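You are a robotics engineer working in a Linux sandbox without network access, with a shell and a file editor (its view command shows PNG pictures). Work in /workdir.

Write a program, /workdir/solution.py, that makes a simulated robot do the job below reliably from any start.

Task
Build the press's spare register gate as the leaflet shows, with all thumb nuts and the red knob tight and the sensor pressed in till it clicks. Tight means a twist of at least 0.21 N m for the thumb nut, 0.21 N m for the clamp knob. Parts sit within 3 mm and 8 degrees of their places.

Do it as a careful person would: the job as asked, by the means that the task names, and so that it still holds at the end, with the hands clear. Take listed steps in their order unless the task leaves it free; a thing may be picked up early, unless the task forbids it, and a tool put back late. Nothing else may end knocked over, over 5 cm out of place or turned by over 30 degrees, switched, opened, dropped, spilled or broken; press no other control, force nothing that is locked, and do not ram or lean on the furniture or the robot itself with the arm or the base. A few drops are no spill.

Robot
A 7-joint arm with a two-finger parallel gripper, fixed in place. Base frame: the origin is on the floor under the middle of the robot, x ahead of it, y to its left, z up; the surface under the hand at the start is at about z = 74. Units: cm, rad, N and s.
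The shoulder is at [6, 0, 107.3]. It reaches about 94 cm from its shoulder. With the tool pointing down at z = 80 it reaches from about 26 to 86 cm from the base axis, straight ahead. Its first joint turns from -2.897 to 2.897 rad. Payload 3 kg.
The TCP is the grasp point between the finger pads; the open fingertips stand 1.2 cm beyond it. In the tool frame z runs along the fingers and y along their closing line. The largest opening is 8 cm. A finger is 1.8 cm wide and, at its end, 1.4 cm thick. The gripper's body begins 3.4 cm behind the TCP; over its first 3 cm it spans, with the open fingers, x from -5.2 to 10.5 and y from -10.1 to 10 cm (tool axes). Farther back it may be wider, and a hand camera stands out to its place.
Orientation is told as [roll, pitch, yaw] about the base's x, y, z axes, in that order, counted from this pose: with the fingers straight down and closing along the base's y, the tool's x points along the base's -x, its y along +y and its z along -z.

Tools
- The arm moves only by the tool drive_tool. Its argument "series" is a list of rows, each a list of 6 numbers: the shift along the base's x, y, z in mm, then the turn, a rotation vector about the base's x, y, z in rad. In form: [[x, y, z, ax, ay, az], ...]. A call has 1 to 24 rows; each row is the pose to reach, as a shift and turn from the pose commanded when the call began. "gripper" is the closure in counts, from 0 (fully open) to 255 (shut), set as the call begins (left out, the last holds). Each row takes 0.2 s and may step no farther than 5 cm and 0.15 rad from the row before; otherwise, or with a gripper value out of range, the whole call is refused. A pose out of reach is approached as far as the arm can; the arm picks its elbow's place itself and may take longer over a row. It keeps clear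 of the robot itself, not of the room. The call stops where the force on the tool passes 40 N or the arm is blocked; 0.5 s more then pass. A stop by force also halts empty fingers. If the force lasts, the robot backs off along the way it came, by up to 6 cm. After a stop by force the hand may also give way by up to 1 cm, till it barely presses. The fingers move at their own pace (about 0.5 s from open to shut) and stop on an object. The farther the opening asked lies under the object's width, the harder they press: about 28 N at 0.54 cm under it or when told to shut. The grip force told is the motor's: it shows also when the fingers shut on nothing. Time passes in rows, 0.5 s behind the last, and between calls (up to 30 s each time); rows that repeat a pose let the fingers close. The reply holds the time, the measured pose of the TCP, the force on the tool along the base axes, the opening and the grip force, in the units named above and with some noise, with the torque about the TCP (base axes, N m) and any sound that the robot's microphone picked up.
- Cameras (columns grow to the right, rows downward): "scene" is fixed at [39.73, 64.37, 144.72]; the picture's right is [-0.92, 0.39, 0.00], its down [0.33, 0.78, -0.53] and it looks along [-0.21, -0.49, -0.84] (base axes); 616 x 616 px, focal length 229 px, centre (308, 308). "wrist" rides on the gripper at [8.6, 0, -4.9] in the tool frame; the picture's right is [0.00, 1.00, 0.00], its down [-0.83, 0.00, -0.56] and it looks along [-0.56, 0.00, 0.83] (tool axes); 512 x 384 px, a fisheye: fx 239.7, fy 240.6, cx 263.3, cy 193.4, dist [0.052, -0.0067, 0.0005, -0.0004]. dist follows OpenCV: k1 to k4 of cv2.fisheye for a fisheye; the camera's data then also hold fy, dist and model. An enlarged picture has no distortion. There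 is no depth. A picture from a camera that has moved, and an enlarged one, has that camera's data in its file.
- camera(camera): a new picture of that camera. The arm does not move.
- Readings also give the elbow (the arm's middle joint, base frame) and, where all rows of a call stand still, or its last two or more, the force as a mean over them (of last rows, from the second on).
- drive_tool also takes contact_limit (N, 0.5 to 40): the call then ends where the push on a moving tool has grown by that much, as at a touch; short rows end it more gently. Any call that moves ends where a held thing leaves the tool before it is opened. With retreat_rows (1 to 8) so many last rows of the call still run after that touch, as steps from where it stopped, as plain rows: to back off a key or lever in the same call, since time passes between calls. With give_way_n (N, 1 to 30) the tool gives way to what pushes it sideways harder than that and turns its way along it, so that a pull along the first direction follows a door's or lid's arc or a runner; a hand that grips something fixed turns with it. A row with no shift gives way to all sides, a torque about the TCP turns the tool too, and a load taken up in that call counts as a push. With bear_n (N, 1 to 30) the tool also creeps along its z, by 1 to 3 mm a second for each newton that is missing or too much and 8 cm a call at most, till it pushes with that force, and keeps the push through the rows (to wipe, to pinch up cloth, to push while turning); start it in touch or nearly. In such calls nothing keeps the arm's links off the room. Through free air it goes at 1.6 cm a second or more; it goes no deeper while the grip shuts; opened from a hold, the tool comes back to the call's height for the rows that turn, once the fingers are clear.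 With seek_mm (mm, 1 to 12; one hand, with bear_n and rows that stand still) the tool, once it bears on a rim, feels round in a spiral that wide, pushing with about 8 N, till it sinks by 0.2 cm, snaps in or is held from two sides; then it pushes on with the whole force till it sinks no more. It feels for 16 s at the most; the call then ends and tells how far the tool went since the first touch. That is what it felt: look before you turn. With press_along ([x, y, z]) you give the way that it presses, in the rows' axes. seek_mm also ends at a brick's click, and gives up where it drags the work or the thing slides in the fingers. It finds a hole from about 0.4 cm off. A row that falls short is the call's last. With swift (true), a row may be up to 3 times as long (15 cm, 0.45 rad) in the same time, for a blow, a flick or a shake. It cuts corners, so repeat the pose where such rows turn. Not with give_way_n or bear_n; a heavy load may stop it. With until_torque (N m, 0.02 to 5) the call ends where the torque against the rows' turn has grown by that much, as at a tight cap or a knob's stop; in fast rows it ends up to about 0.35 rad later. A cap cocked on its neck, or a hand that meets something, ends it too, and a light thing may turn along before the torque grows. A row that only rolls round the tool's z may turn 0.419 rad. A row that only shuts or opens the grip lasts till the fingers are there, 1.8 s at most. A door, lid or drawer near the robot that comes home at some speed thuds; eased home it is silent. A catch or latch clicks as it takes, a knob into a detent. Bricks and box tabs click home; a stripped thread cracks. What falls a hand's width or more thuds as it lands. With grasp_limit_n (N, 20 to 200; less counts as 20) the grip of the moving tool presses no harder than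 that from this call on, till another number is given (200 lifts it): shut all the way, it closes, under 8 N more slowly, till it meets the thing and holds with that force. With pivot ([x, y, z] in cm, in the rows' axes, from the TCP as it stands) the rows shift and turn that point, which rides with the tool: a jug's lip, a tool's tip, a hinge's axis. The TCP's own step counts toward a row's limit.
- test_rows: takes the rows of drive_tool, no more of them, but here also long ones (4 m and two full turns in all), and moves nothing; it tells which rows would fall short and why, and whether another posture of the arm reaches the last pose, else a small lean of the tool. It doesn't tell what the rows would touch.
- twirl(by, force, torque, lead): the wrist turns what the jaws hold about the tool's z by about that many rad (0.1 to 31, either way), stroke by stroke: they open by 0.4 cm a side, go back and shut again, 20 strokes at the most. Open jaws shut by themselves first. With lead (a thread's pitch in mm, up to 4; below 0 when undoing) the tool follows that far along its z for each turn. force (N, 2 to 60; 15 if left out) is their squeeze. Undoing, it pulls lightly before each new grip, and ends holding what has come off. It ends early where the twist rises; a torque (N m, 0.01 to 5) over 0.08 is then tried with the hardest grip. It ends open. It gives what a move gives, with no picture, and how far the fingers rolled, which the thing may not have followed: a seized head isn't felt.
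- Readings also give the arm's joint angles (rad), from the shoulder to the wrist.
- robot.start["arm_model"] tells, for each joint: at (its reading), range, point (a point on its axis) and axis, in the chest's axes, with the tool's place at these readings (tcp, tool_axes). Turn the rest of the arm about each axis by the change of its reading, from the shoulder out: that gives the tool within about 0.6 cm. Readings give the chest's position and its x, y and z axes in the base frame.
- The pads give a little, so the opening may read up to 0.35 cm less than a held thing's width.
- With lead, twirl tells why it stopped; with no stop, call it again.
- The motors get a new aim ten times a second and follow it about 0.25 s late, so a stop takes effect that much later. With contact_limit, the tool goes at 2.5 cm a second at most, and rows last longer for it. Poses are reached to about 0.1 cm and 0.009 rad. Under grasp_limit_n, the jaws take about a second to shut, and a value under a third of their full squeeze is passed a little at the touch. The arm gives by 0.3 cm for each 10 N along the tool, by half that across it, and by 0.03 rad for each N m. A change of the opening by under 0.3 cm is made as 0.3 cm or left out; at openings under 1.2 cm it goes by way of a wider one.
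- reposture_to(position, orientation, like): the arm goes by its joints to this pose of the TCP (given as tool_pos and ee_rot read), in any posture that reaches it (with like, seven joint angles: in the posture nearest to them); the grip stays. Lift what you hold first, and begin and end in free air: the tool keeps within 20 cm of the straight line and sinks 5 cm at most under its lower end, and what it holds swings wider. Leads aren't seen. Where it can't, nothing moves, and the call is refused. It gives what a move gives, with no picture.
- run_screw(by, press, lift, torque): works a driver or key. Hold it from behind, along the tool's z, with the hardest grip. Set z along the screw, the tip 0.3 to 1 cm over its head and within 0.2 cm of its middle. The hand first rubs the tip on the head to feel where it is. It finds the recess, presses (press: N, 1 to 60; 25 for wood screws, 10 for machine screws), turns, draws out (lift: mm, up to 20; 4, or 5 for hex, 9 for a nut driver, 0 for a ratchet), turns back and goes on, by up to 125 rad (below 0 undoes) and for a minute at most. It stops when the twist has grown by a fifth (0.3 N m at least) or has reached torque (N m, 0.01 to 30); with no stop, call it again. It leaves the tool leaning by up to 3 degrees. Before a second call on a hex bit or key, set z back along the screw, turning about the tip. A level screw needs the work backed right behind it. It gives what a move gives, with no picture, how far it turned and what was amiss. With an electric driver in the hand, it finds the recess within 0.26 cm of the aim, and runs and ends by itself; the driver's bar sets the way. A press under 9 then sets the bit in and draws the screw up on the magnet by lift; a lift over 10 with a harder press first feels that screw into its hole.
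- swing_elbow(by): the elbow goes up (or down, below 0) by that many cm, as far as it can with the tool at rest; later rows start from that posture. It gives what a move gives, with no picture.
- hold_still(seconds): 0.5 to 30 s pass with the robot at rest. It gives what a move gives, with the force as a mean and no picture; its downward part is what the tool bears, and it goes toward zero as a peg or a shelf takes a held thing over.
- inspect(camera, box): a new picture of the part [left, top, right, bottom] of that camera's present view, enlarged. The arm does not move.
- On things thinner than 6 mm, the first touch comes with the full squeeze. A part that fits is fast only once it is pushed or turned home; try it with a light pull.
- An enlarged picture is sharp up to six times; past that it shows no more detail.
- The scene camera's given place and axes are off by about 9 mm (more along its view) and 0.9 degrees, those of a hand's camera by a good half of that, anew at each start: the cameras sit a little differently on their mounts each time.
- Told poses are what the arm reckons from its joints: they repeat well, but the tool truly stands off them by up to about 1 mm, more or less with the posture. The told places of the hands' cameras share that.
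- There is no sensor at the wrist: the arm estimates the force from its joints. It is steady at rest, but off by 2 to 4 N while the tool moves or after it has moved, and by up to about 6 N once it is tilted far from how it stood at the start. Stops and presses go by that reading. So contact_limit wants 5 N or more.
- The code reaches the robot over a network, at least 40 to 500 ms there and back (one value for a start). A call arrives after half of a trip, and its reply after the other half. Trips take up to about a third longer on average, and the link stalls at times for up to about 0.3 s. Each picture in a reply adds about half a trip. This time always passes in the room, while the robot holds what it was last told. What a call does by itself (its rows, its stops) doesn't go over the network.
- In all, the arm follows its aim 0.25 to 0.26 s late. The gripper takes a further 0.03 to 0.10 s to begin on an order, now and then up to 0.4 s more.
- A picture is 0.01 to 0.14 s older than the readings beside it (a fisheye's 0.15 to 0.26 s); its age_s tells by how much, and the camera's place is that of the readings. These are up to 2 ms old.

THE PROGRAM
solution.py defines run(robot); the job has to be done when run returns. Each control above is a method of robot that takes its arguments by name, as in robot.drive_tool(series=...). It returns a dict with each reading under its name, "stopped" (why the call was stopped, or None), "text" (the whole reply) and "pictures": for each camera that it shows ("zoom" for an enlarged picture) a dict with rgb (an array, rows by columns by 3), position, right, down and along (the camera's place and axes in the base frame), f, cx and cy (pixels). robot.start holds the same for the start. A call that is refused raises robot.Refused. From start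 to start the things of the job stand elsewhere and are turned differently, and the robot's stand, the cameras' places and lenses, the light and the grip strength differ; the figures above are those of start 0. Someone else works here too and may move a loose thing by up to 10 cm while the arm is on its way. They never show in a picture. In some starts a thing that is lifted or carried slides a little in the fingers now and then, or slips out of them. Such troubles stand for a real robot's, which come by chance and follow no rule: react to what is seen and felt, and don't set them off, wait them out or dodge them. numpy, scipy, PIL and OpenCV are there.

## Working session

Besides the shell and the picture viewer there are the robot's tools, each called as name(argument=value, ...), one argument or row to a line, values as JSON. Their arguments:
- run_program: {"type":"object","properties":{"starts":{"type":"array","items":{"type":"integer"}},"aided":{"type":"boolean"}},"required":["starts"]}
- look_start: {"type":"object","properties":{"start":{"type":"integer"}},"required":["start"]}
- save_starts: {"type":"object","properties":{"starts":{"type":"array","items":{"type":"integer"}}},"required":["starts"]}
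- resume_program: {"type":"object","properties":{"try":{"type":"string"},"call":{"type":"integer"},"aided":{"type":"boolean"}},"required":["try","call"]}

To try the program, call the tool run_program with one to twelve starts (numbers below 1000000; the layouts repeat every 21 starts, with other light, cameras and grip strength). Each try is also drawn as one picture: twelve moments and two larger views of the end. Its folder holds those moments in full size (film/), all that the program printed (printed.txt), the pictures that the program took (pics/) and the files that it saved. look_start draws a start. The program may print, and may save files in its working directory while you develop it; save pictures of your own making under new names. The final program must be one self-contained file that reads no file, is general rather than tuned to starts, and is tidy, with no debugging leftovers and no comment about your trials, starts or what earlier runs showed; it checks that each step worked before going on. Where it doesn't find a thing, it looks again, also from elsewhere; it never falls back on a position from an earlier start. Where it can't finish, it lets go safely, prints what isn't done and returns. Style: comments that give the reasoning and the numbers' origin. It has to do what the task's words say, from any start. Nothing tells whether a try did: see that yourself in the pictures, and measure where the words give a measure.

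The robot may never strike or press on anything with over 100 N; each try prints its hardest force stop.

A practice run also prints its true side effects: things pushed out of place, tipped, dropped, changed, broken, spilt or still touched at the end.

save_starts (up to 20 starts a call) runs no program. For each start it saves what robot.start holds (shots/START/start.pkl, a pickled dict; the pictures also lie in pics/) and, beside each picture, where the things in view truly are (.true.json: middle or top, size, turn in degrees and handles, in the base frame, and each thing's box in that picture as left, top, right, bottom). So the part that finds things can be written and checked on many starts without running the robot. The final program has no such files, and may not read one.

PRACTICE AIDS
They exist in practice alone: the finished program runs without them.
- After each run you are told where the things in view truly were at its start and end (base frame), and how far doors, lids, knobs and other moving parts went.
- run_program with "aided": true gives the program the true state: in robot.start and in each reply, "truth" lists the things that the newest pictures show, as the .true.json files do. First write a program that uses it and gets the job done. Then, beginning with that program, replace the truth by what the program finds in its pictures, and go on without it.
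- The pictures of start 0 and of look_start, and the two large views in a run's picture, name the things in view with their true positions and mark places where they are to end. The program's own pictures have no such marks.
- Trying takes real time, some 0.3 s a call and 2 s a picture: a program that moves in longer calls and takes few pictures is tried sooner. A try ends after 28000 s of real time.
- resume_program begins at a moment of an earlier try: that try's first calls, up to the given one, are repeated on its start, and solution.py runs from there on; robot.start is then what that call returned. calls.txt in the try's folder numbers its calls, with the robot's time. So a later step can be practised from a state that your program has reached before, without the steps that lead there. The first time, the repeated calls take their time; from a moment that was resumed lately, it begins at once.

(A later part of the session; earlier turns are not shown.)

run_program(
  starts=[21,29,35,37,39,40,22,24],
)

```text
start 21: the program ran to its end; ended at 1615 s after 839 calls; force stops 2, the hardest at 40 N; side effects: none; picture: runs/035_start21/film.png
truly, at the start (base frame, cm): drive roller middle [12.2, 78.8, 76.6], turned 38.0 degrees; pinch roller middle [8.5, 83.5, 76.6], turned 38.0 degrees; bridge bar middle [15.6, 69.2, 74.6], turned 46.0 degrees; head stop bar middle [24.2, 66.4, 74.7], turned 50.0 degrees; stop finger middle [61.7, 41.8, 76.6], turned -51.0 degrees; stop finger middle [65.2, 37.5, 76.6], turned -51.0 degrees; stop finger middle [68.7, 33.1, 76.6], turned -51.0 degrees; stop finger middle [72.2, 28.8, 76.6], turned -51.0 degrees; bearing block middle [73.8, 51.4, 76.2], turned -135.0 degrees; pinch spring middle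 [52.4, 20.3, 75.0], turned -118.0 degrees; bearing block middle [51.5, 25.5, 76.2], turned -133.0 degrees; pinch spring middle [63.9, 47.6, 75.0], turned -110.0 degrees; side guide middle [23.4, 38.6, 74.7], turned 129.0 degrees; jogger pad middle [34.4, 26.4, 75.1], turned 46.0 degrees; clamp knob middle [49.6, 15.3, 74.8], turned -62.0 degrees; sheet sensor middle [74.7, 40.8, 75.1], turned 176.0 degrees
truly, at the end (base frame, cm): drive roller middle [37.2, 51.3, 76.4], turned 135.0 degrees; pinch roller middle [37.1, 51.2, 78.8], turned -45.0 degrees; bridge bar middle [35.8, 49.8, 85.5], turned -45.0 degrees; head stop bar middle [41.9, 56.1, 76.7], turned -45.0 degrees; stop finger middle [43.3, 54.7, 78.0], turned -45.0 degrees; stop finger middle [40.5, 57.4, 78.0], turned -45.0 degrees; stop finger middle [37.7, 60.3, 78.0], turned -45.0 degrees; stop finger middle [46.2, 51.8, 78.0], turned -45.0 degrees; bearing block middle [44.9, 43.6, 81.6], turned -135.0 degrees; pinch spring middle [29.5, 59.1, 83.8], turned -153.0 degrees; bearing block middle [29.5, 59.0, 81.6], turned -135.0 degrees; pinch spring middle [44.9, 43.7, 83.8], turned 100.0 degrees; side guide middle [39.5, 37.5, 78.3], turned 135.0 degrees; jogger pad middle [23.3, 53.6, 78.7], turned -44.0 degrees; clamp knob middle [37.9, 35.9, 79.8], turned -34.0 degrees; sheet sensor middle [34.5, 48.5, 85.9], turned 5.0 degrees
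right block: the bearing block slipped out of the hand
left spring: the pinch spring is not where it was
sheet sensor: the arm did not get where it should: stopped in row 24: the held thing left the tool; the commanded pose is now the measured one
703 heard: snap
The gate is built.
real 1518s

start 29: the program ran to its end; ended at 1432 s after 801 calls; force stops 2, the hardest at 40 N; side effects: none; picture: runs/035_start29/film.png
truly, at the start (base frame, cm): drive roller middle [8.2, 66.6, 76.6], turned 49.0 degrees; pinch roller middle [3.7, 70.5, 76.6], turned 49.0 degrees; bridge bar middle [18.4, 64.4, 74.6], turned 44.0 degrees; head stop bar middle [19.8, 53.3, 74.7], turned 46.0 degrees; stop finger middle [58.7, 35.8, 76.6], turned -32.0 degrees; stop finger middle [63.5, 32.8, 76.6], turned -32.0 degrees; stop finger middle [68.2, 29.8, 76.6], turned -32.0 degrees; stop finger middle [73.0, 26.8, 76.6], turned -32.0 degrees; bearing block middle [52.5, 49.1, 76.2], turned -140.0 degrees; pinch spring middle [60.6, 10.0, 75.0], turned -93.0 degrees; bearing block middle [40.4, 22.8, 76.2], turned 22.0 degrees; pinch spring middle [36.0, 16.5, 75.0], turned 40.0 degrees; side guide middle [56.6, 21.0, 74.7], turned 42.0 degrees; jogger pad middle [56.3, 1.5, 75.1], turned 57.0 degrees; clamp knob middle [52.8, 13.6, 74.8], turned -150.0 degrees; sheet sensor middle [47.3, 25.9, 75.1], turned 0.0 degrees
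truly, at the end (base frame, cm): drive roller middle [37.1, 44.2, 76.4], turned -45.0 degrees; pinch roller middle [37.1, 44.2, 78.8], turned -45.0 degrees; bridge bar middle [35.8, 42.8, 85.5], turned -45.0 degrees; head stop bar middle [41.9, 49.0, 76.7], turned -45.0 degrees; stop finger middle [46.2, 44.7, 78.0], turned -45.0 degrees; stop finger middle [43.4, 47.6, 78.0], turned -45.0 degrees; stop finger middle [40.5, 50.4, 78.0], turned -45.0 degrees; stop finger middle [37.7, 53.2, 78.0], turned -45.0 degrees; bearing block middle [29.4, 51.9, 81.6], turned -135.0 degrees; pinch spring middle [29.3, 51.9, 83.8], turned -47.0 degrees; bearing block middle [44.8, 36.5, 81.6], turned -135.0 degrees; pinch spring middle [44.8, 36.5, 83.8], turned 145.0 degrees; side guide middle [39.5, 30.5, 78.3], turned 135.0 degrees; jogger pad middle [23.3, 46.6, 78.7], turned 135.0 degrees; clamp knob middle [37.9, 28.8, 79.8], turned -132.0 degrees; sheet sensor middle [34.5, 41.5, 85.9], turned -100.0 degrees
head stop bar: the head stop bar slipped out of the hand
head stop bar: the fingers did not get hold of the head stop bar
662 heard: snap
The gate is built.
real 1391s

start 35: the program ran to its end; ended at 1619 s after 868 calls; force stops 2, the hardest at 40 N; side effects: none; picture: runs/035_start35/film.png
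truly, at the start (base frame, cm): drive roller middle [3.8, 68.8, 76.6], turned 44.0 degrees; pinch roller middle [-0.4, 73.1, 76.6], turned 44.0 degrees; bridge bar middle [7.1, 60.7, 74.6], turned 43.0 degrees; head stop bar middle [16.3, 57.8, 74.7], turned 38.0 degrees; stop finger middle [52.7, 34.9, 76.6], turned -48.0 degrees; stop finger middle [56.5, 30.8, 76.6], turned -48.0 degrees; stop finger middle [60.3, 26.6, 76.6], turned -48.0 degrees; stop finger middle [64.0, 22.5, 76.6], turned -48.0 degrees; bearing block middle [26.9, 44.8, 76.8], turned 166.0 degrees; pinch spring middle [65.3, 39.9, 75.0], turned 66.0 degrees; bearing block middle [34.6, 37.1, 76.8], turned 126.0 degrees; pinch spring middle [47.9, 15.2, 75.0], turned 7.0 degrees; side guide middle [27.6, 22.6, 74.7], turned -137.0 degrees; jogger pad middle [61.6, 34.0, 75.1], turned 57.0 degrees; clamp knob middle [50.8, 42.0, 74.8], turned -39.0 degrees; sheet sensor middle [40.9, 15.9, 75.1], turned 51.0 degrees
truly, at the end (base frame, cm): drive roller middle [30.0, 44.3, 76.4], turned -45.0 degrees; pinch roller middle [30.1, 44.2, 78.8], turned -45.0 degrees; bridge bar middle [28.7, 42.7, 85.5], turned -45.0 degrees; head stop bar middle [34.8, 48.9, 76.7], turned 135.0 degrees; stop finger middle [39.0, 44.7, 78.0], turned -45.0 degrees; stop finger middle [36.2, 47.6, 78.0], turned -45.0 degrees; stop finger middle [33.4, 50.4, 78.0], turned -45.0 degrees; stop finger middle [30.6, 53.2, 78.0], turned -45.0 degrees; bearing block middle [37.8, 36.5, 81.6], turned 135.0 degrees; pinch spring middle [37.9, 36.5, 83.8], turned 81.0 degrees; bearing block middle [22.3, 51.9, 81.6], turned 135.0 degrees; pinch spring middle [22.3, 52.0, 83.8], turned 49.0 degrees; side guide middle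 [32.4, 30.5, 78.3], turned -45.0 degrees; jogger pad middle [16.3, 46.5, 78.7], turned -45.0 degrees; clamp knob middle [30.8, 28.8, 79.8], turned -56.0 degrees; sheet sensor middle [27.4, 41.4, 85.9], turned 7.0 degrees
bridge bar: the bridge bar slipped out of the hand
716 heard: snap
The gate is built.
real 1610s

start 37: the program ran to its end; ended at 1877 s after 833 calls; force stops 1, the hardest at 40 N; side effects: none; picture: runs/035_start37/film.png
truly, at the start (base frame, cm): drive roller middle [48.9, 57.7, 76.6], turned -2.0 degrees; pinch roller middle [49.1, 63.7, 76.6], turned -2.0 degrees; bridge bar middle [52.1, 47.0, 74.6], turned -1.0 degrees; head stop bar middle [43.9, 38.9, 74.7], turned -173.0 degrees; stop finger middle [65.5, -3.4, 76.6], turned -95.0 degrees; stop finger middle [65.0, -9.0, 76.6], turned -95.0 degrees; stop finger middle [64.5, -14.6, 76.6], turned -95.0 degrees; stop finger middle [64.1, -20.2, 76.6], turned -95.0 degrees; bearing block middle [36.2, 27.9, 76.2], turned 100.0 degrees; pinch spring middle [42.7, -7.7, 75.0], turned 128.0 degrees; bearing block middle [34.5, -30.2, 76.2], turned 64.0 degrees; pinch spring middle [71.0, 24.0, 75.0], turned -138.0 degrees; side guide middle [35.0, 2.4, 74.7], turned 1.0 degrees; jogger pad middle [44.8, -1.8, 75.1], turned 123.0 degrees; clamp knob middle [49.4, -15.5, 74.8], turned 63.0 degrees; sheet sensor middle [60.4, 0.7, 75.1], turned -94.0 degrees
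truly, at the end (base frame, cm): drive roller middle [52.5, 20.0, 76.4], turned -90.0 degrees; pinch roller middle [52.5, 20.1, 78.8], turned -90.0 degrees; bridge bar middle [50.4, 19.9, 85.5], turned -90.0 degrees; head stop bar middle [59.2, 20.0, 76.7], turned -90.0 degrees; stop finger middle [59.2, 14.0, 78.0], turned -90.0 degrees; stop finger middle [59.2, 18.0, 78.0], turned -90.0 degrees; stop finger middle [59.2, 22.0, 78.0], turned -90.0 degrees; stop finger middle [59.2, 26.0, 78.0], turned -90.0 degrees; bearing block middle [52.4, 9.1, 81.6], turned 90.0 degrees; pinch spring middle [52.4, 31.0, 83.8], turned 69.0 degrees; bearing block middle [52.5, 30.9, 81.6], turned 90.0 degrees; pinch spring middle [52.4, 9.1, 83.8], turned 118.0 degrees; side guide middle [44.3, 8.5, 78.3], turned -90.0 degrees; jogger pad middle [44.4, 31.4, 78.7], turned 90.0 degrees; clamp knob middle [42.2, 8.6, 79.8], turned 93.0 degrees; sheet sensor middle [48.6, 19.9, 85.9], turned 177.0 degrees
right bridge nut: the thumb nut lies badly in the hand
right bridge nut: the thumb nut is not where it was
677 heard: snap
The gate is built.
real 1799s

start 39: the program ran to its end; ended at 1687 s after 747 calls; force stops 0; side effects: none; picture: runs/035_start39/film.png
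truly, at the start (base frame, cm): drive roller middle [53.2, 60.7, 76.6], turned -5.0 degrees; pinch roller middle [53.7, 66.7, 76.6], turned -5.0 degrees; bridge bar middle [55.4, 52.7, 74.6], turned 1.0 degrees; head stop bar middle [54.9, 45.3, 74.7], turned 5.0 degrees; stop finger middle [63.1, 1.9, 76.6], turned -90.0 degrees; stop finger middle [63.1, -3.7, 76.6], turned -90.0 degrees; stop finger middle [63.1, -9.3, 76.6], turned -90.0 degrees; stop finger middle [63.1, -14.9, 76.6], turned -90.0 degrees; bearing block middle [70.1, -6.9, 76.2], turned -11.0 degrees; pinch spring middle [32.8, 12.5, 75.0], turned -12.0 degrees; bearing block middle [42.3, -13.2, 76.2], turned -35.0 degrees; pinch spring middle [37.2, 0.5, 75.0], turned -106.0 degrees; side guide middle [34.2, -20.5, 74.7], turned 101.0 degrees; jogger pad middle [37.3, -13.3, 75.1], turned -40.0 degrees; clamp knob middle [67.0, 24.3, 74.8], turned 152.0 degrees; sheet sensor middle [39.9, 2.8, 75.1], turned 86.0 degrees
truly, at the end (base frame, cm): drive roller middle [52.5, 25.0, 76.4], turned -90.0 degrees; pinch roller middle [52.5, 25.0, 78.8], turned -90.0 degrees; bridge bar middle [50.5, 24.9, 85.5], turned -90.0 degrees; head stop bar middle [59.3, 25.0, 76.7], turned -90.0 degrees; stop finger middle [59.3, 18.9, 78.0], turned -90.0 degrees; stop finger middle [59.2, 22.9, 78.0], turned -90.0 degrees; stop finger middle [59.3, 26.9, 78.0], turned -90.0 degrees; stop finger middle [59.3, 30.9, 78.0], turned -90.0 degrees; bearing block middle [52.4, 35.9, 81.6], turned 0.0 degrees; pinch spring middle [52.5, 35.9, 83.8], turned -72.0 degrees; bearing block middle [52.4, 14.1, 81.6], turned 90.0 degrees; pinch spring middle [52.4, 14.0, 83.8], turned -76.0 degrees; side guide middle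 [44.3, 13.7, 78.3], turned 90.0 degrees; jogger pad middle [44.4, 36.4, 78.7], turned -90.0 degrees; clamp knob middle [42.2, 13.6, 79.8], turned 156.0 degrees; sheet sensor middle [48.7, 24.9, 85.9], turned -111.0 degrees
609 heard: snap
The gate is built.
real 1417s

start 40: the program ran to its end; ended at 1545 s after 764 calls; force stops 2, the hardest at 40 N; side effects: none; picture: runs/035_start40/film.png
truly, at the start (base frame, cm): drive roller middle [-0.1, 73.6, 76.6], turned 47.0 degrees; pinch roller middle [-4.5, 77.7, 76.6], turned 47.0 degrees; bridge bar middle [12.8, 74.8, 74.6], turned 48.0 degrees; head stop bar middle [13.4, 63.4, 74.7], turned 52.0 degrees; stop finger middle [55.7, 42.9, 76.6], turned -48.0 degrees; stop finger middle [59.5, 38.7, 76.6], turned -48.0 degrees; stop finger middle [63.2, 34.5, 76.6], turned -48.0 degrees; stop finger middle [66.9, 30.3, 76.6], turned -48.0 degrees; bearing block middle [38.3, 46.5, 76.8], turned 129.0 degrees; pinch spring middle [37.6, 32.6, 75.0], turned 6.0 degrees; bearing block middle [30.9, 26.4, 76.2], turned -21.0 degrees; pinch spring middle [48.5, 23.4, 75.0], turned 16.0 degrees; side guide middle [50.4, 51.4, 74.7], turned 147.0 degrees; jogger pad middle [52.7, 14.4, 75.1], turned 43.0 degrees; clamp knob middle [26.6, 30.4, 74.8], turned -165.0 degrees; sheet sensor middle [38.9, 16.1, 75.1], turned 112.0 degrees
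truly, at the end (base frame, cm): drive roller middle [30.1, 51.3, 76.4], turned -45.0 degrees; pinch roller middle [30.1, 51.3, 78.8], turned -45.0 degrees; bridge bar middle [28.7, 49.8, 85.5], turned -45.0 degrees; head stop bar middle [34.8, 56.1, 76.7], turned -45.0 degrees; stop finger middle [39.0, 51.8, 78.0], turned -46.0 degrees; stop finger middle [36.2, 54.6, 78.0], turned -46.0 degrees; stop finger middle [33.4, 57.5, 78.0], turned -45.0 degrees; stop finger middle [30.6, 60.3, 78.0], turned -45.0 degrees; bearing block middle [22.4, 58.9, 81.6], turned 135.0 degrees; pinch spring middle [37.8, 43.5, 83.8], turned 20.0 degrees; bearing block middle [37.8, 43.5, 81.6], turned 45.0 degrees; pinch spring middle [22.3, 59.0, 83.8], turned 46.0 degrees; side guide middle [32.4, 37.5, 78.3], turned 135.0 degrees; jogger pad middle [16.3, 53.6, 78.7], turned -45.0 degrees; clamp knob middle [30.8, 35.9, 79.8], turned -169.0 degrees; sheet sensor middle [27.4, 48.5, 85.9], turned -79.0 degrees
left bridge nut: the thumb nut slipped out of the hand
625 heard: snap
The gate is built.
real 1398s

start 22: the program ran to its end; ended at 1740 s after 828 calls; force stops 2, the hardest at 40 N; side effects: none; picture: runs/035_start22/film.png
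truly, at the start (base frame, cm): drive roller middle [-1.5, 72.9, 76.6], turned 41.0 degrees; pinch roller middle [-5.4, 77.4, 76.6], turned 41.0 degrees; bridge bar middle [8.1, 69.2, 74.6], turned 41.0 degrees; head stop bar middle [11.2, 60.3, 74.7], turned 45.0 degrees; stop finger middle [49.8, 38.6, 76.6], turned -47.0 degrees; stop finger middle [53.6, 34.6, 76.6], turned -47.0 degrees; stop finger middle [57.5, 30.5, 76.6], turned -47.0 degrees; stop finger middle [61.4, 26.4, 76.6], turned -47.0 degrees; bearing block middle [7.9, 37.5, 76.2], turned -42.0 degrees; pinch spring middle [49.1, 48.6, 75.0], turned 12.0 degrees; bearing block middle [43.8, 16.9, 76.2], turned -55.0 degrees; pinch spring middle [50.3, 22.5, 75.0], turned 70.0 degrees; side guide middle [30.3, 18.3, 74.7], turned 112.0 degrees; jogger pad middle [51.1, 14.2, 75.1], turned -27.0 degrees; clamp knob middle [46.2, 44.0, 74.8], turned -138.0 degrees; sheet sensor middle [36.8, 28.4, 75.1], turned -52.0 degrees
truly, at the end (base frame, cm): drive roller middle [26.6, 47.7, 76.4], turned -45.0 degrees; pinch roller middle [26.5, 47.8, 78.8], turned -45.0 degrees; bridge bar middle [25.1, 46.3, 85.5], turned -45.0 degrees; head stop bar middle [31.3, 52.4, 76.7], turned -45.0 degrees; stop finger middle [32.7, 51.0, 78.0], turned -45.0 degrees; stop finger middle [29.9, 53.9, 78.0], turned -45.0 degrees; stop finger middle [27.1, 56.7, 78.0], turned -45.0 degrees; stop finger middle [35.6, 48.2, 78.0], turned -45.0 degrees; bearing block middle [34.2, 40.1, 81.6], turned -45.0 degrees; pinch spring middle [34.2, 40.0, 83.8], turned -78.0 degrees; bearing block middle [18.8, 55.4, 81.6], turned -45.0 degrees; pinch spring middle [18.7, 55.4, 83.8], turned -4.0 degrees; side guide middle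 [28.8, 33.9, 78.3], turned -45.0 degrees; jogger pad middle [12.7, 50.1, 78.7], turned -45.0 degrees; clamp knob middle [27.3, 32.4, 79.8], turned 103.0 degrees; sheet sensor middle [23.8, 45.0, 85.9], turned -13.0 degrees
sheet sensor: the sheet sensor is not where it was
655 heard: snap
The gate is built.
real 1626s

start 24: the program ran to its end; ended at 1744 s after 869 calls; force stops 2, the hardest at 40 N; side effects: none; picture: runs/035_start24/film.png
truly, at the start (base frame, cm): drive roller middle [16.0, 70.4, 76.6], turned 37.0 degrees; pinch roller middle [12.4, 75.2, 76.6], turned 37.0 degrees; bridge bar middle [10.3, 43.1, 74.6], turned -42.0 degrees; head stop bar middle [22.5, 64.7, 74.7], turned 41.0 degrees; stop finger middle [55.1, 39.4, 76.6], turned -44.0 degrees; stop finger middle [59.1, 35.5, 76.6], turned -44.0 degrees; stop finger middle [63.2, 31.6, 76.6], turned -44.0 degrees; stop finger middle [67.2, 27.8, 76.6], turned -44.0 degrees; bearing block middle [49.0, 20.1, 76.2], turned 152.0 degrees; pinch spring middle [44.7, 24.5, 75.0], turned 85.0 degrees; bearing block middle [68.2, 46.4, 76.2], turned -38.0 degrees; pinch spring middle [43.3, 28.2, 75.0], turned 117.0 degrees; side guide middle [39.1, 19.9, 74.7], turned 112.0 degrees; jogger pad middle [31.3, 24.2, 75.1], turned -12.0 degrees; clamp knob middle [59.2, 44.7, 74.8], turned -148.0 degrees; sheet sensor middle [56.6, 0.9, 75.1], turned -169.0 degrees
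truly, at the end (base frame, cm): drive roller middle [33.6, 47.7, 76.4], turned -45.0 degrees; pinch roller middle [33.7, 47.7, 78.8], turned -45.0 degrees; bridge bar middle [32.2, 46.4, 85.5], turned -45.0 degrees; head stop bar middle [38.4, 52.5, 76.7], turned -45.0 degrees; stop finger middle [39.8, 51.1, 78.0], turned -45.0 degrees; stop finger middle [42.6, 48.3, 78.0], turned -45.0 degrees; stop finger middle [37.0, 53.9, 78.0], turned -45.0 degrees; stop finger middle [34.1, 56.7, 78.0], turned -45.0 degrees; bearing block middle [25.9, 55.5, 81.6], turned -135.0 degrees; pinch spring middle [41.4, 40.0, 83.8], turned 114.0 degrees; bearing block middle [41.3, 40.0, 81.6], turned 135.0 degrees; pinch spring middle [25.9, 55.5, 83.8], turned 132.0 degrees; side guide middle [35.8, 33.9, 78.3], turned -45.0 degrees; jogger pad middle [19.8, 50.0, 78.7], turned 135.0 degrees; clamp knob middle [34.4, 32.4, 79.8], turned -117.0 degrees; sheet sensor middle [30.9, 45.1, 85.9], turned -81.0 degrees
644 heard: snap
jogger pad: a move was refused: it found no way there; nothing moved
jogger pad: the arm did not get where it should: stopped in row 16: the held thing left the tool; the commanded pose is now the measured one
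jogger pad: the jogger pad slipped out of the hand
The gate is built.
real 1591s
```

```bash
cd /workdir && cp -r src dev/src_035 && for s in 21 29 35 37 39 40 22 24; do echo "$s: $(grep -h '  tight' runs/035_start$s/log.txt | awk '{printf "%s/%.2f/%.0f ", $4,$5,$6}')"; done; grep -h "STOP" runs/035_*/log.txt | sed -E 's/^\[[0-9]+ [0-9]+s\] //; s/[0-9.]+/N/g' | cut -c1-150 | sort | uniq -c | sort -rn; grep -n -E "unwind" runs/035_*/log.txt | cut -c1-170; grep -h -B3 -A3 "passed 40\|40 N" runs/035_start21/log.txt | cut -c1-200
```

```text
21: 1/0.03/41 1/0.06/46 1/0.05/39 1/0.07/43 1/0.06/43 
29: 1/0.06/42 1/0.06/44 1/0.01/43 1/0.05/40 1/0.03/40 
35: 1/0.12/46 1/0.10/47 1/0.07/44 1/0.08/45 1/0.04/43 
37: 1/0.01/44 1/0.02/44 1/0.05/42 1/0.04/46 1/0.04/43 
39: 1/0.07/46 1/0.06/48 1/0.08/49 1/0.05/48 1/0.05/44 
40: 1/0.07/46 1/0.07/46 1/0.07/43 1/0.06/44 1/0.05/44 
22: 1/0.02/43 1/0.04/43 1/0.06/43 1/0.03/48 1/0.00/42 
24: 1/0.10/48 1/0.09/50 1/0.07/45 1/0.04/47 1/0.04/44 
     13 STOP stopped in row N: the force on the tool passed its limit at N N (the readings are from after the stop); the commanded pose is now the measured on
      7 STOP stopped in row N: the held thing left the tool; the commanded pose is now the measured one
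runs/035_start24/log.txt:305:[657 1296s] unwind True [ 1.169  0.635  0.346  1.915  2.37  -0.531 -1.843] [ 1.303 51.66  81.604 -0.514 -0.001 -0.265]
runs/035_start24/log.txt:310:[670 1317s] unwind first [ 2.576 -0.73  -2.025  2.147  2.068 -0.574 -2.683]
runs/035_start37/log.txt:329:[706 1622s] unwind first [-1.756 -0.318  2.025  2.897 -0.756  0.332 -0.571]
[630 1231s] sits right bridge nut 0.794 0.789 [-0.093 -0.013  0.092] [ 0.003 -0.005  0.   ] 
[631 1235s]   stroke 2.986  [-0.8 -1.6 -0.3] 0.22 2.67 0.092
[633 1242s]   stroke 2.994  [ 0.2 -3.  -0.4] 0.46 2.67 0.033
[635 1245s] STOP stopped in row 5: the force on the tool passed its limit at 40 N (the readings are from after the stop); the commanded pose is now the measured one
[635 1246s]   stroke 0.798 adings are from after the stop); th [ 1.4 -0.2 -0.8] -0.07 2.66 0
[637 1248s] sits right bridge nut 0.785 0.777 [-0.084 -0.085  0.07 ] [ 0.001 -0.005  0.   ] 
[638 1249s]   tight 1 0.07 43.178 3.0
--
[817 1572s] sits clamp knob 0.881 0.935 [-0.062  0.045  0.064] [-0.001 -0.003  0.   ] 
[818 1574s]   stroke 0.486 torque grew by the amount asked; th [ 0.  -1.3 -0.3] -0.11 3.1 0.064
[820 1578s]   stroke 1.494  [-0.5  0.7  0.5] 0.07 3.06 0.055
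[822 1580s] STOP stopped in row 4: the force on the tool passed its limit at 40 N (the readings are from after the stop); the commanded pose is now the measured one
[822 1582s]   stroke 0.607 adings are from after the stop); th [-0.6 -1.   0.8] -0.02 3.1 0.025
[824 1586s]   stroke 1.485 torque grew by the amount asked; th [1.6 0.4 0.9] 0.06 3.04 0.013
[826 1590s]   stroke 1.001 torque grew by the amount asked; th [-0.2  1.1 -0.1] -0.09 3.08 0
```

View /workdir/runs/035_start24/film.png

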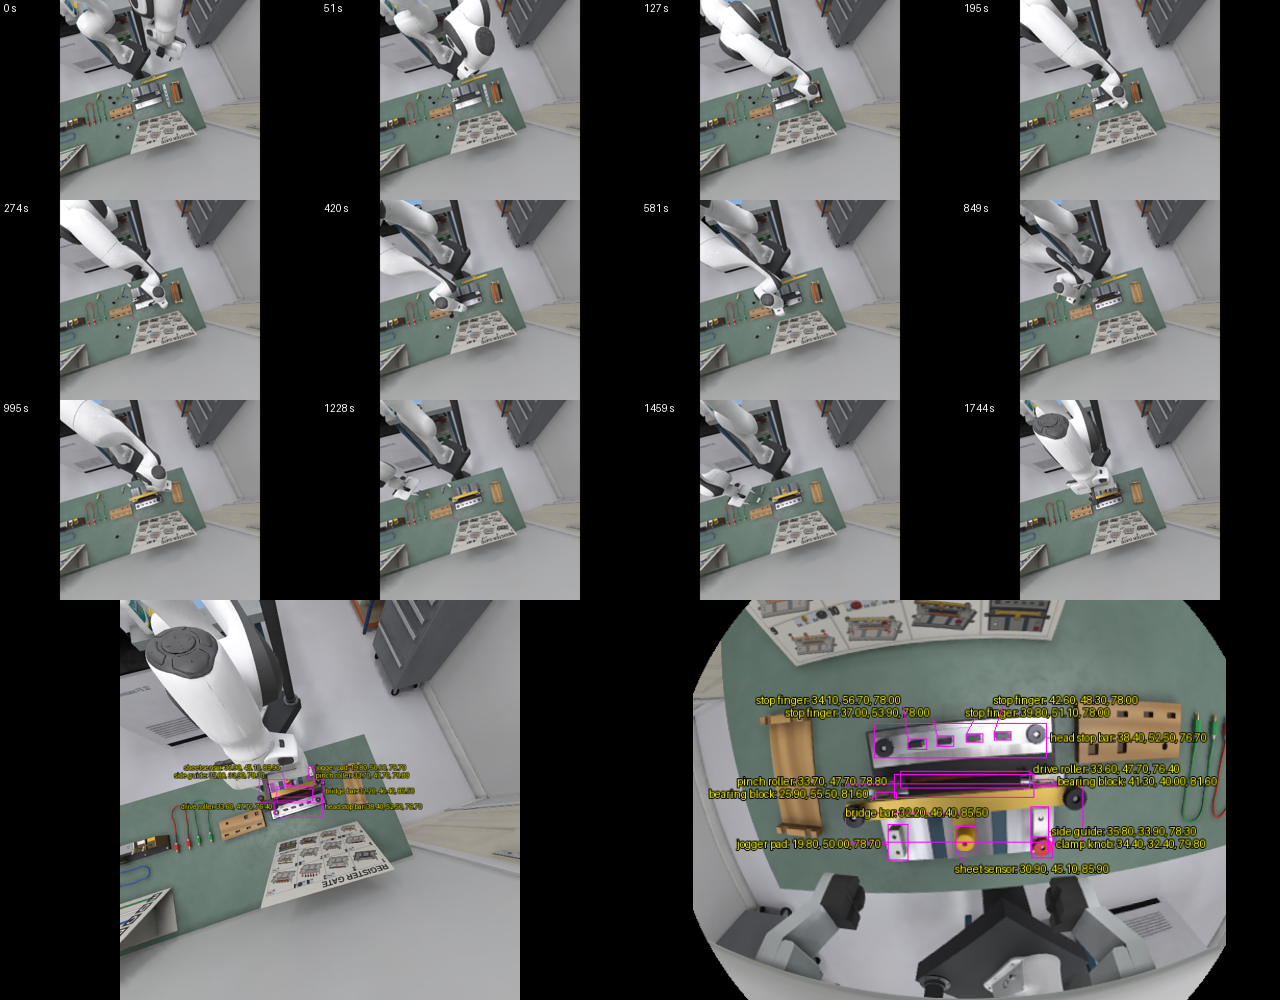

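```bash
cd /workdir && wc -l src/*.py && cat src/00_head.py src/10_geom.py src/20_shapes.py
```

```text
    20 src/00_head.py
    65 src/10_geom.py
   119 src/20_shapes.py
   145 src/25_models.py
    24 src/27_seats.py
   289 src/30_vision.py
    73 src/35_calib.py
   342 src/40_scene.py
   169 src/50_arm.py
   271 src/55_grasp.py
   199 src/60_survey.py
   194 src/65_handle.py
   296 src/70_job.py
   113 src/90_dev.py
  2319 total
"""Builds the press's spare register gate as its leaflet shows.

Lengths are in cm, angles in rad, forces in N.
"""
import collections
import copy
import functools
import itertools
import time

import cv2
import numpy as np
from scipy.ndimage import maximum_filter1d
from scipy.optimize import least_squares
from scipy.spatial.transform import Rotation

BENCH = 74.0                      # the bench top as the task gives it; refined from the gate's base
SHOULDER = np.array([6.0, 0.0, 107.3])
LENS = (0.052, -0.0067, 0.0005, -0.0004)      # the wrist camera's distortion, from the task
LENS_RADIUS = 262                 # px; farther from its centre the fisheye picture is black


# ---------------------------------------------------------------- poses (4 x 4, cm)
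norm = np.linalg.norm


def unit(v):
    return np.asarray(v, float) / norm(v)


def wrap(a, period=2 * np.pi):
    return (a + period / 2) % period - period / 2


def shift(x=0.0, y=0.0, z=0.0):
    T = np.eye(4)
    T[:3, 3] = x, y, z
    return T


def turn(x=0.0, y=0.0, z=0.0):
    """The turn with this rotation vector."""
    T = np.eye(4)
    T[:3, :3] = cv2.Rodrigues(np.array([x, y, z], float))[0]
    return T


def nudge(v):
    """Three shifts and a rotation vector as a pose."""
    return shift(*v[:3]) @ turn(*v[3:6])


def inv(T):
    out = np.eye(4)
    out[:3, :3] = T[:3, :3].T
    out[:3, 3] = -T[:3, :3].T @ T[:3, 3]
    return out


def apply(T, pts):
    return np.asarray(pts, float) @ T[:3, :3].T + T[:3, 3]


def rotvec(T):
    return Rotation.from_matrix(T[:3, :3]).as_rotvec()


def yaw_of(T):
    return np.arctan2(T[1, 0], T[0, 0])


def between(A, B):
    """The shift and the turn, both in the robot's axes, that take pose A to pose B."""
    return np.r_[B[:3, 3] - A[:3, 3], rotvec(B @ inv(A))]


def moved(T, v):
    return shift(*(T[:3, 3] + v[:3])) @ turn(*v[3:6]) @ shift(*-T[:3, 3]) @ T


def line(A, B, step, angle=0.12):
    """Poses from A (left out) straight to B, at most `step` and `angle` apart."""
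    v = between(A, B)
    n = int(max(1, np.ceil(norm(v[:3]) / step), np.ceil(norm(v[3:]) / angle)))
    return [moved(A, v * k / n) for k in range(1, n + 1)]


# ---------------------------------------------------------------- shapes and their outlines
class Shape:
    """Boxes, round rods and marks on upward faces, in a thing's own frame."""

    def __init__(self, boxes=(), rods=(), rings=(), lines=(), hidden=(), slack=-0.02, bevel=0.0):
        self.boxes = [np.array(b, float).reshape(3, 2) for b in boxes]    # x0 x1 y0 y1 z0 z1
        self.rods = [tuple(map(float, r)) for r in rods]                  # x y radius z0 z1
        self.rings = list(rings)                                          # x y z radius
        self.lines = [np.array(l, float).reshape(2, 3) for l in lines]    # both ends
        self.hidden = [np.array(b, float).reshape(3, 2) for b in hidden]  # hide things, show no edges
        self.slack = slack                                                # margin when it hides others
        self.bevel = bevel                                                # radius of the boxes' edges
        self.solids = np.array(self.boxes + self.hidden
                               + [[(x - r, x + r), (y - r, y + r), (z0, z1)] for x, y, r, z0, z1 in self.rods])
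        self.low, self.high = self.solids[:, :, 0].min(0), self.solids[:, :, 1].max(0)
        self.middle = (self.low + self.high) / 2
        self.size = norm(self.high - self.low)

    def outline(self, eye, step):
        """Points about `step` apart, and their tangents, on the edges that face the eye."""
        pts, tans, insets = [], [], []

        def line(a, b, inset=(0, 0, 0)):
            n = max(2, int(round(norm(b - a) / step)))
            pts.append(a + np.outer((np.arange(n) + 0.5) / n, b - a))
            tans.append(np.tile(unit(b - a), (n, 1)))
            insets.append(np.tile(inset, (n, 1)))

        def ring(x, y, z, r, whole):
            n = max(10, int(round(2 * np.pi * r / step)))
            a = (np.arange(n) + 0.5) * 2 * np.pi / n
            c, s = np.cos(a), np.sin(a)
            keep = np.full(n, True) if whole else (eye[0] - x) * c + (eye[1] - y) * s > r
            pts.append(np.c_[x + r * c, y + r * s, np.full(n, z)][keep])
            tans.append(np.c_[-s, c, 0 * c][keep])
            insets.append(0 * tans[-1])

        for box, k, ends in itertools.product(self.boxes, range(3), ([0, 0], [0, 1], [1, 0], [1, 1])):
            faces, outward = [(k + 1) % 3, (k + 2) % 3], 2 * np.array(ends) - 1
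            a, b, inset = np.zeros((3, 3))
            a[faces] = b[faces] = box[faces, ends]
            a[k], b[k] = box[k]
            ahead = (eye - a)[faces] * outward
            if ahead.max() > 0:
                # A rounded edge shows at its middle, or where the line of sight grazes it.
                inset[faces] = self.bevel * outward * (unit((1, 1) if ahead.min() > 0 else np.abs(ahead[::-1])) - 1)
                line(a, b, inset)
        for x, y, r, z0, z1 in self.rods:
            ring(x, y, z1, r, eye[2] > z1)
            ring(x, y, z0, r, eye[2] < z0)
            away = np.hypot(eye[0] - x, eye[1] - y)
            if away > 1.05 * r:
                for side in (-1, 1):
                    a = np.arctan2(eye[1] - y, eye[0] - x) + side * np.arccos(r / away)
                    line(np.array([x + r * np.cos(a), y + r * np.sin(a), z0]),
                         np.array([x + r * np.cos(a), y + r * np.sin(a), z1]))
        for x, y, z, r in self.rings:
            if eye[2] > z:
                ring(x, y, z, r, True)
        for a, b in self.lines:
            if eye[2] > min(a[2], b[2]):
                line(a, b)
        seen = ~self.hides(np.vstack(pts), eye)
        return (np.vstack(pts) + np.vstack(insets))[seen], np.vstack(tans)[seen]

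    def hides(self, pts, eye, grow=-0.02):
        """Which of the points lie behind the shape, grown by `grow`, for this eye."""
        d = eye - pts
        d = np.where(np.abs(d) < 1e-9, 1e-9, d)
        hit = np.zeros(len(pts), bool)
        for box in self.boxes + self.hidden:
            t0, t1 = (box[:, 0] - grow - pts) / d, (box[:, 1] + grow - pts) / d
            hit |= np.maximum(np.minimum(t0, t1).max(1), 0) < np.minimum(np.maximum(t0, t1).min(1), 1)
        a = (d[:, :2] ** 2).sum(1)
        for x, y, r, z0, z1 in self.rods:
            o = pts[:, :2] - (x, y)
            mid = -(o * d[:, :2]).sum(1) / a
            half = np.sqrt(np.maximum(mid ** 2 - ((o ** 2).sum(1) - (r + grow) ** 2) / a, 0))
            t0, t1 = (z0 - grow - pts[:, 2]) / d[:, 2], (z1 + grow - pts[:, 2]) / d[:, 2]
            hit |= (np.maximum(np.maximum(mid - half, np.minimum(t0, t1)), 0)
                    < np.minimum(np.minimum(mid + half, np.maximum(t0, t1)), 1))
        return hit

    def distance(self, pts):
        """How far each point is from the shape; below zero inside."""
        best = np.full(len(pts), np.inf)
        for box in self.boxes + self.hidden:
            out = np.abs(pts - box.mean(1)) - (box[:, 1] - box[:, 0]) / 2
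            best = np.minimum(best, norm(np.maximum(out, 0), axis=1) + np.minimum(out.max(1), 0))
        for x, y, r, z0, z1 in self.rods:
            side, end = np.hypot(pts[:, 0] - x, pts[:, 1] - y) - r, np.abs(pts[:, 2] - (z0 + z1) / 2) - (z1 - z0) / 2
            best = np.minimum(best, np.hypot(np.maximum(side, 0), np.maximum(end, 0))
                              + np.minimum(np.maximum(side, end), 0))
        return best

    @functools.cache
    def skin(self, step):
        """Points on the surface, at most `step` apart."""
        def ticks(a, b):
            return np.linspace(a, b, int(np.ceil((b - a) / step)) + 1)

        pts = []
        for box in self.boxes + self.hidden:
            grid = np.stack(np.meshgrid(*(ticks(*ends) for ends in box)), -1).reshape(-1, 3)
            pts.append(grid[((grid == box[:, 0]) | (grid == box[:, 1])).any(1)])
        for x, y, r, z0, z1 in self.rods:
            for radius in ticks(0, r):
                a = np.linspace(0, 2 * np.pi, max(8, int(8 * radius / step)), endpoint=False)
                pts += [np.c_[x + radius * np.cos(a), y + radius * np.sin(a), 0 * a + z]
                        for z in (ticks(z0, z1) if radius == r else (z0, z1))]
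        pts = np.unique(np.vstack(pts), axis=0)
        return pts[self.distance(pts) > -0.01]


def rectangle(x0, x1, y0, y1, z):
    c = [(x0, y0, z), (x1, y0, z), (x1, y1, z), (x0, y1, z)]
    return [(c[k], c[(k + 1) % 4]) for k in range(4)]
```

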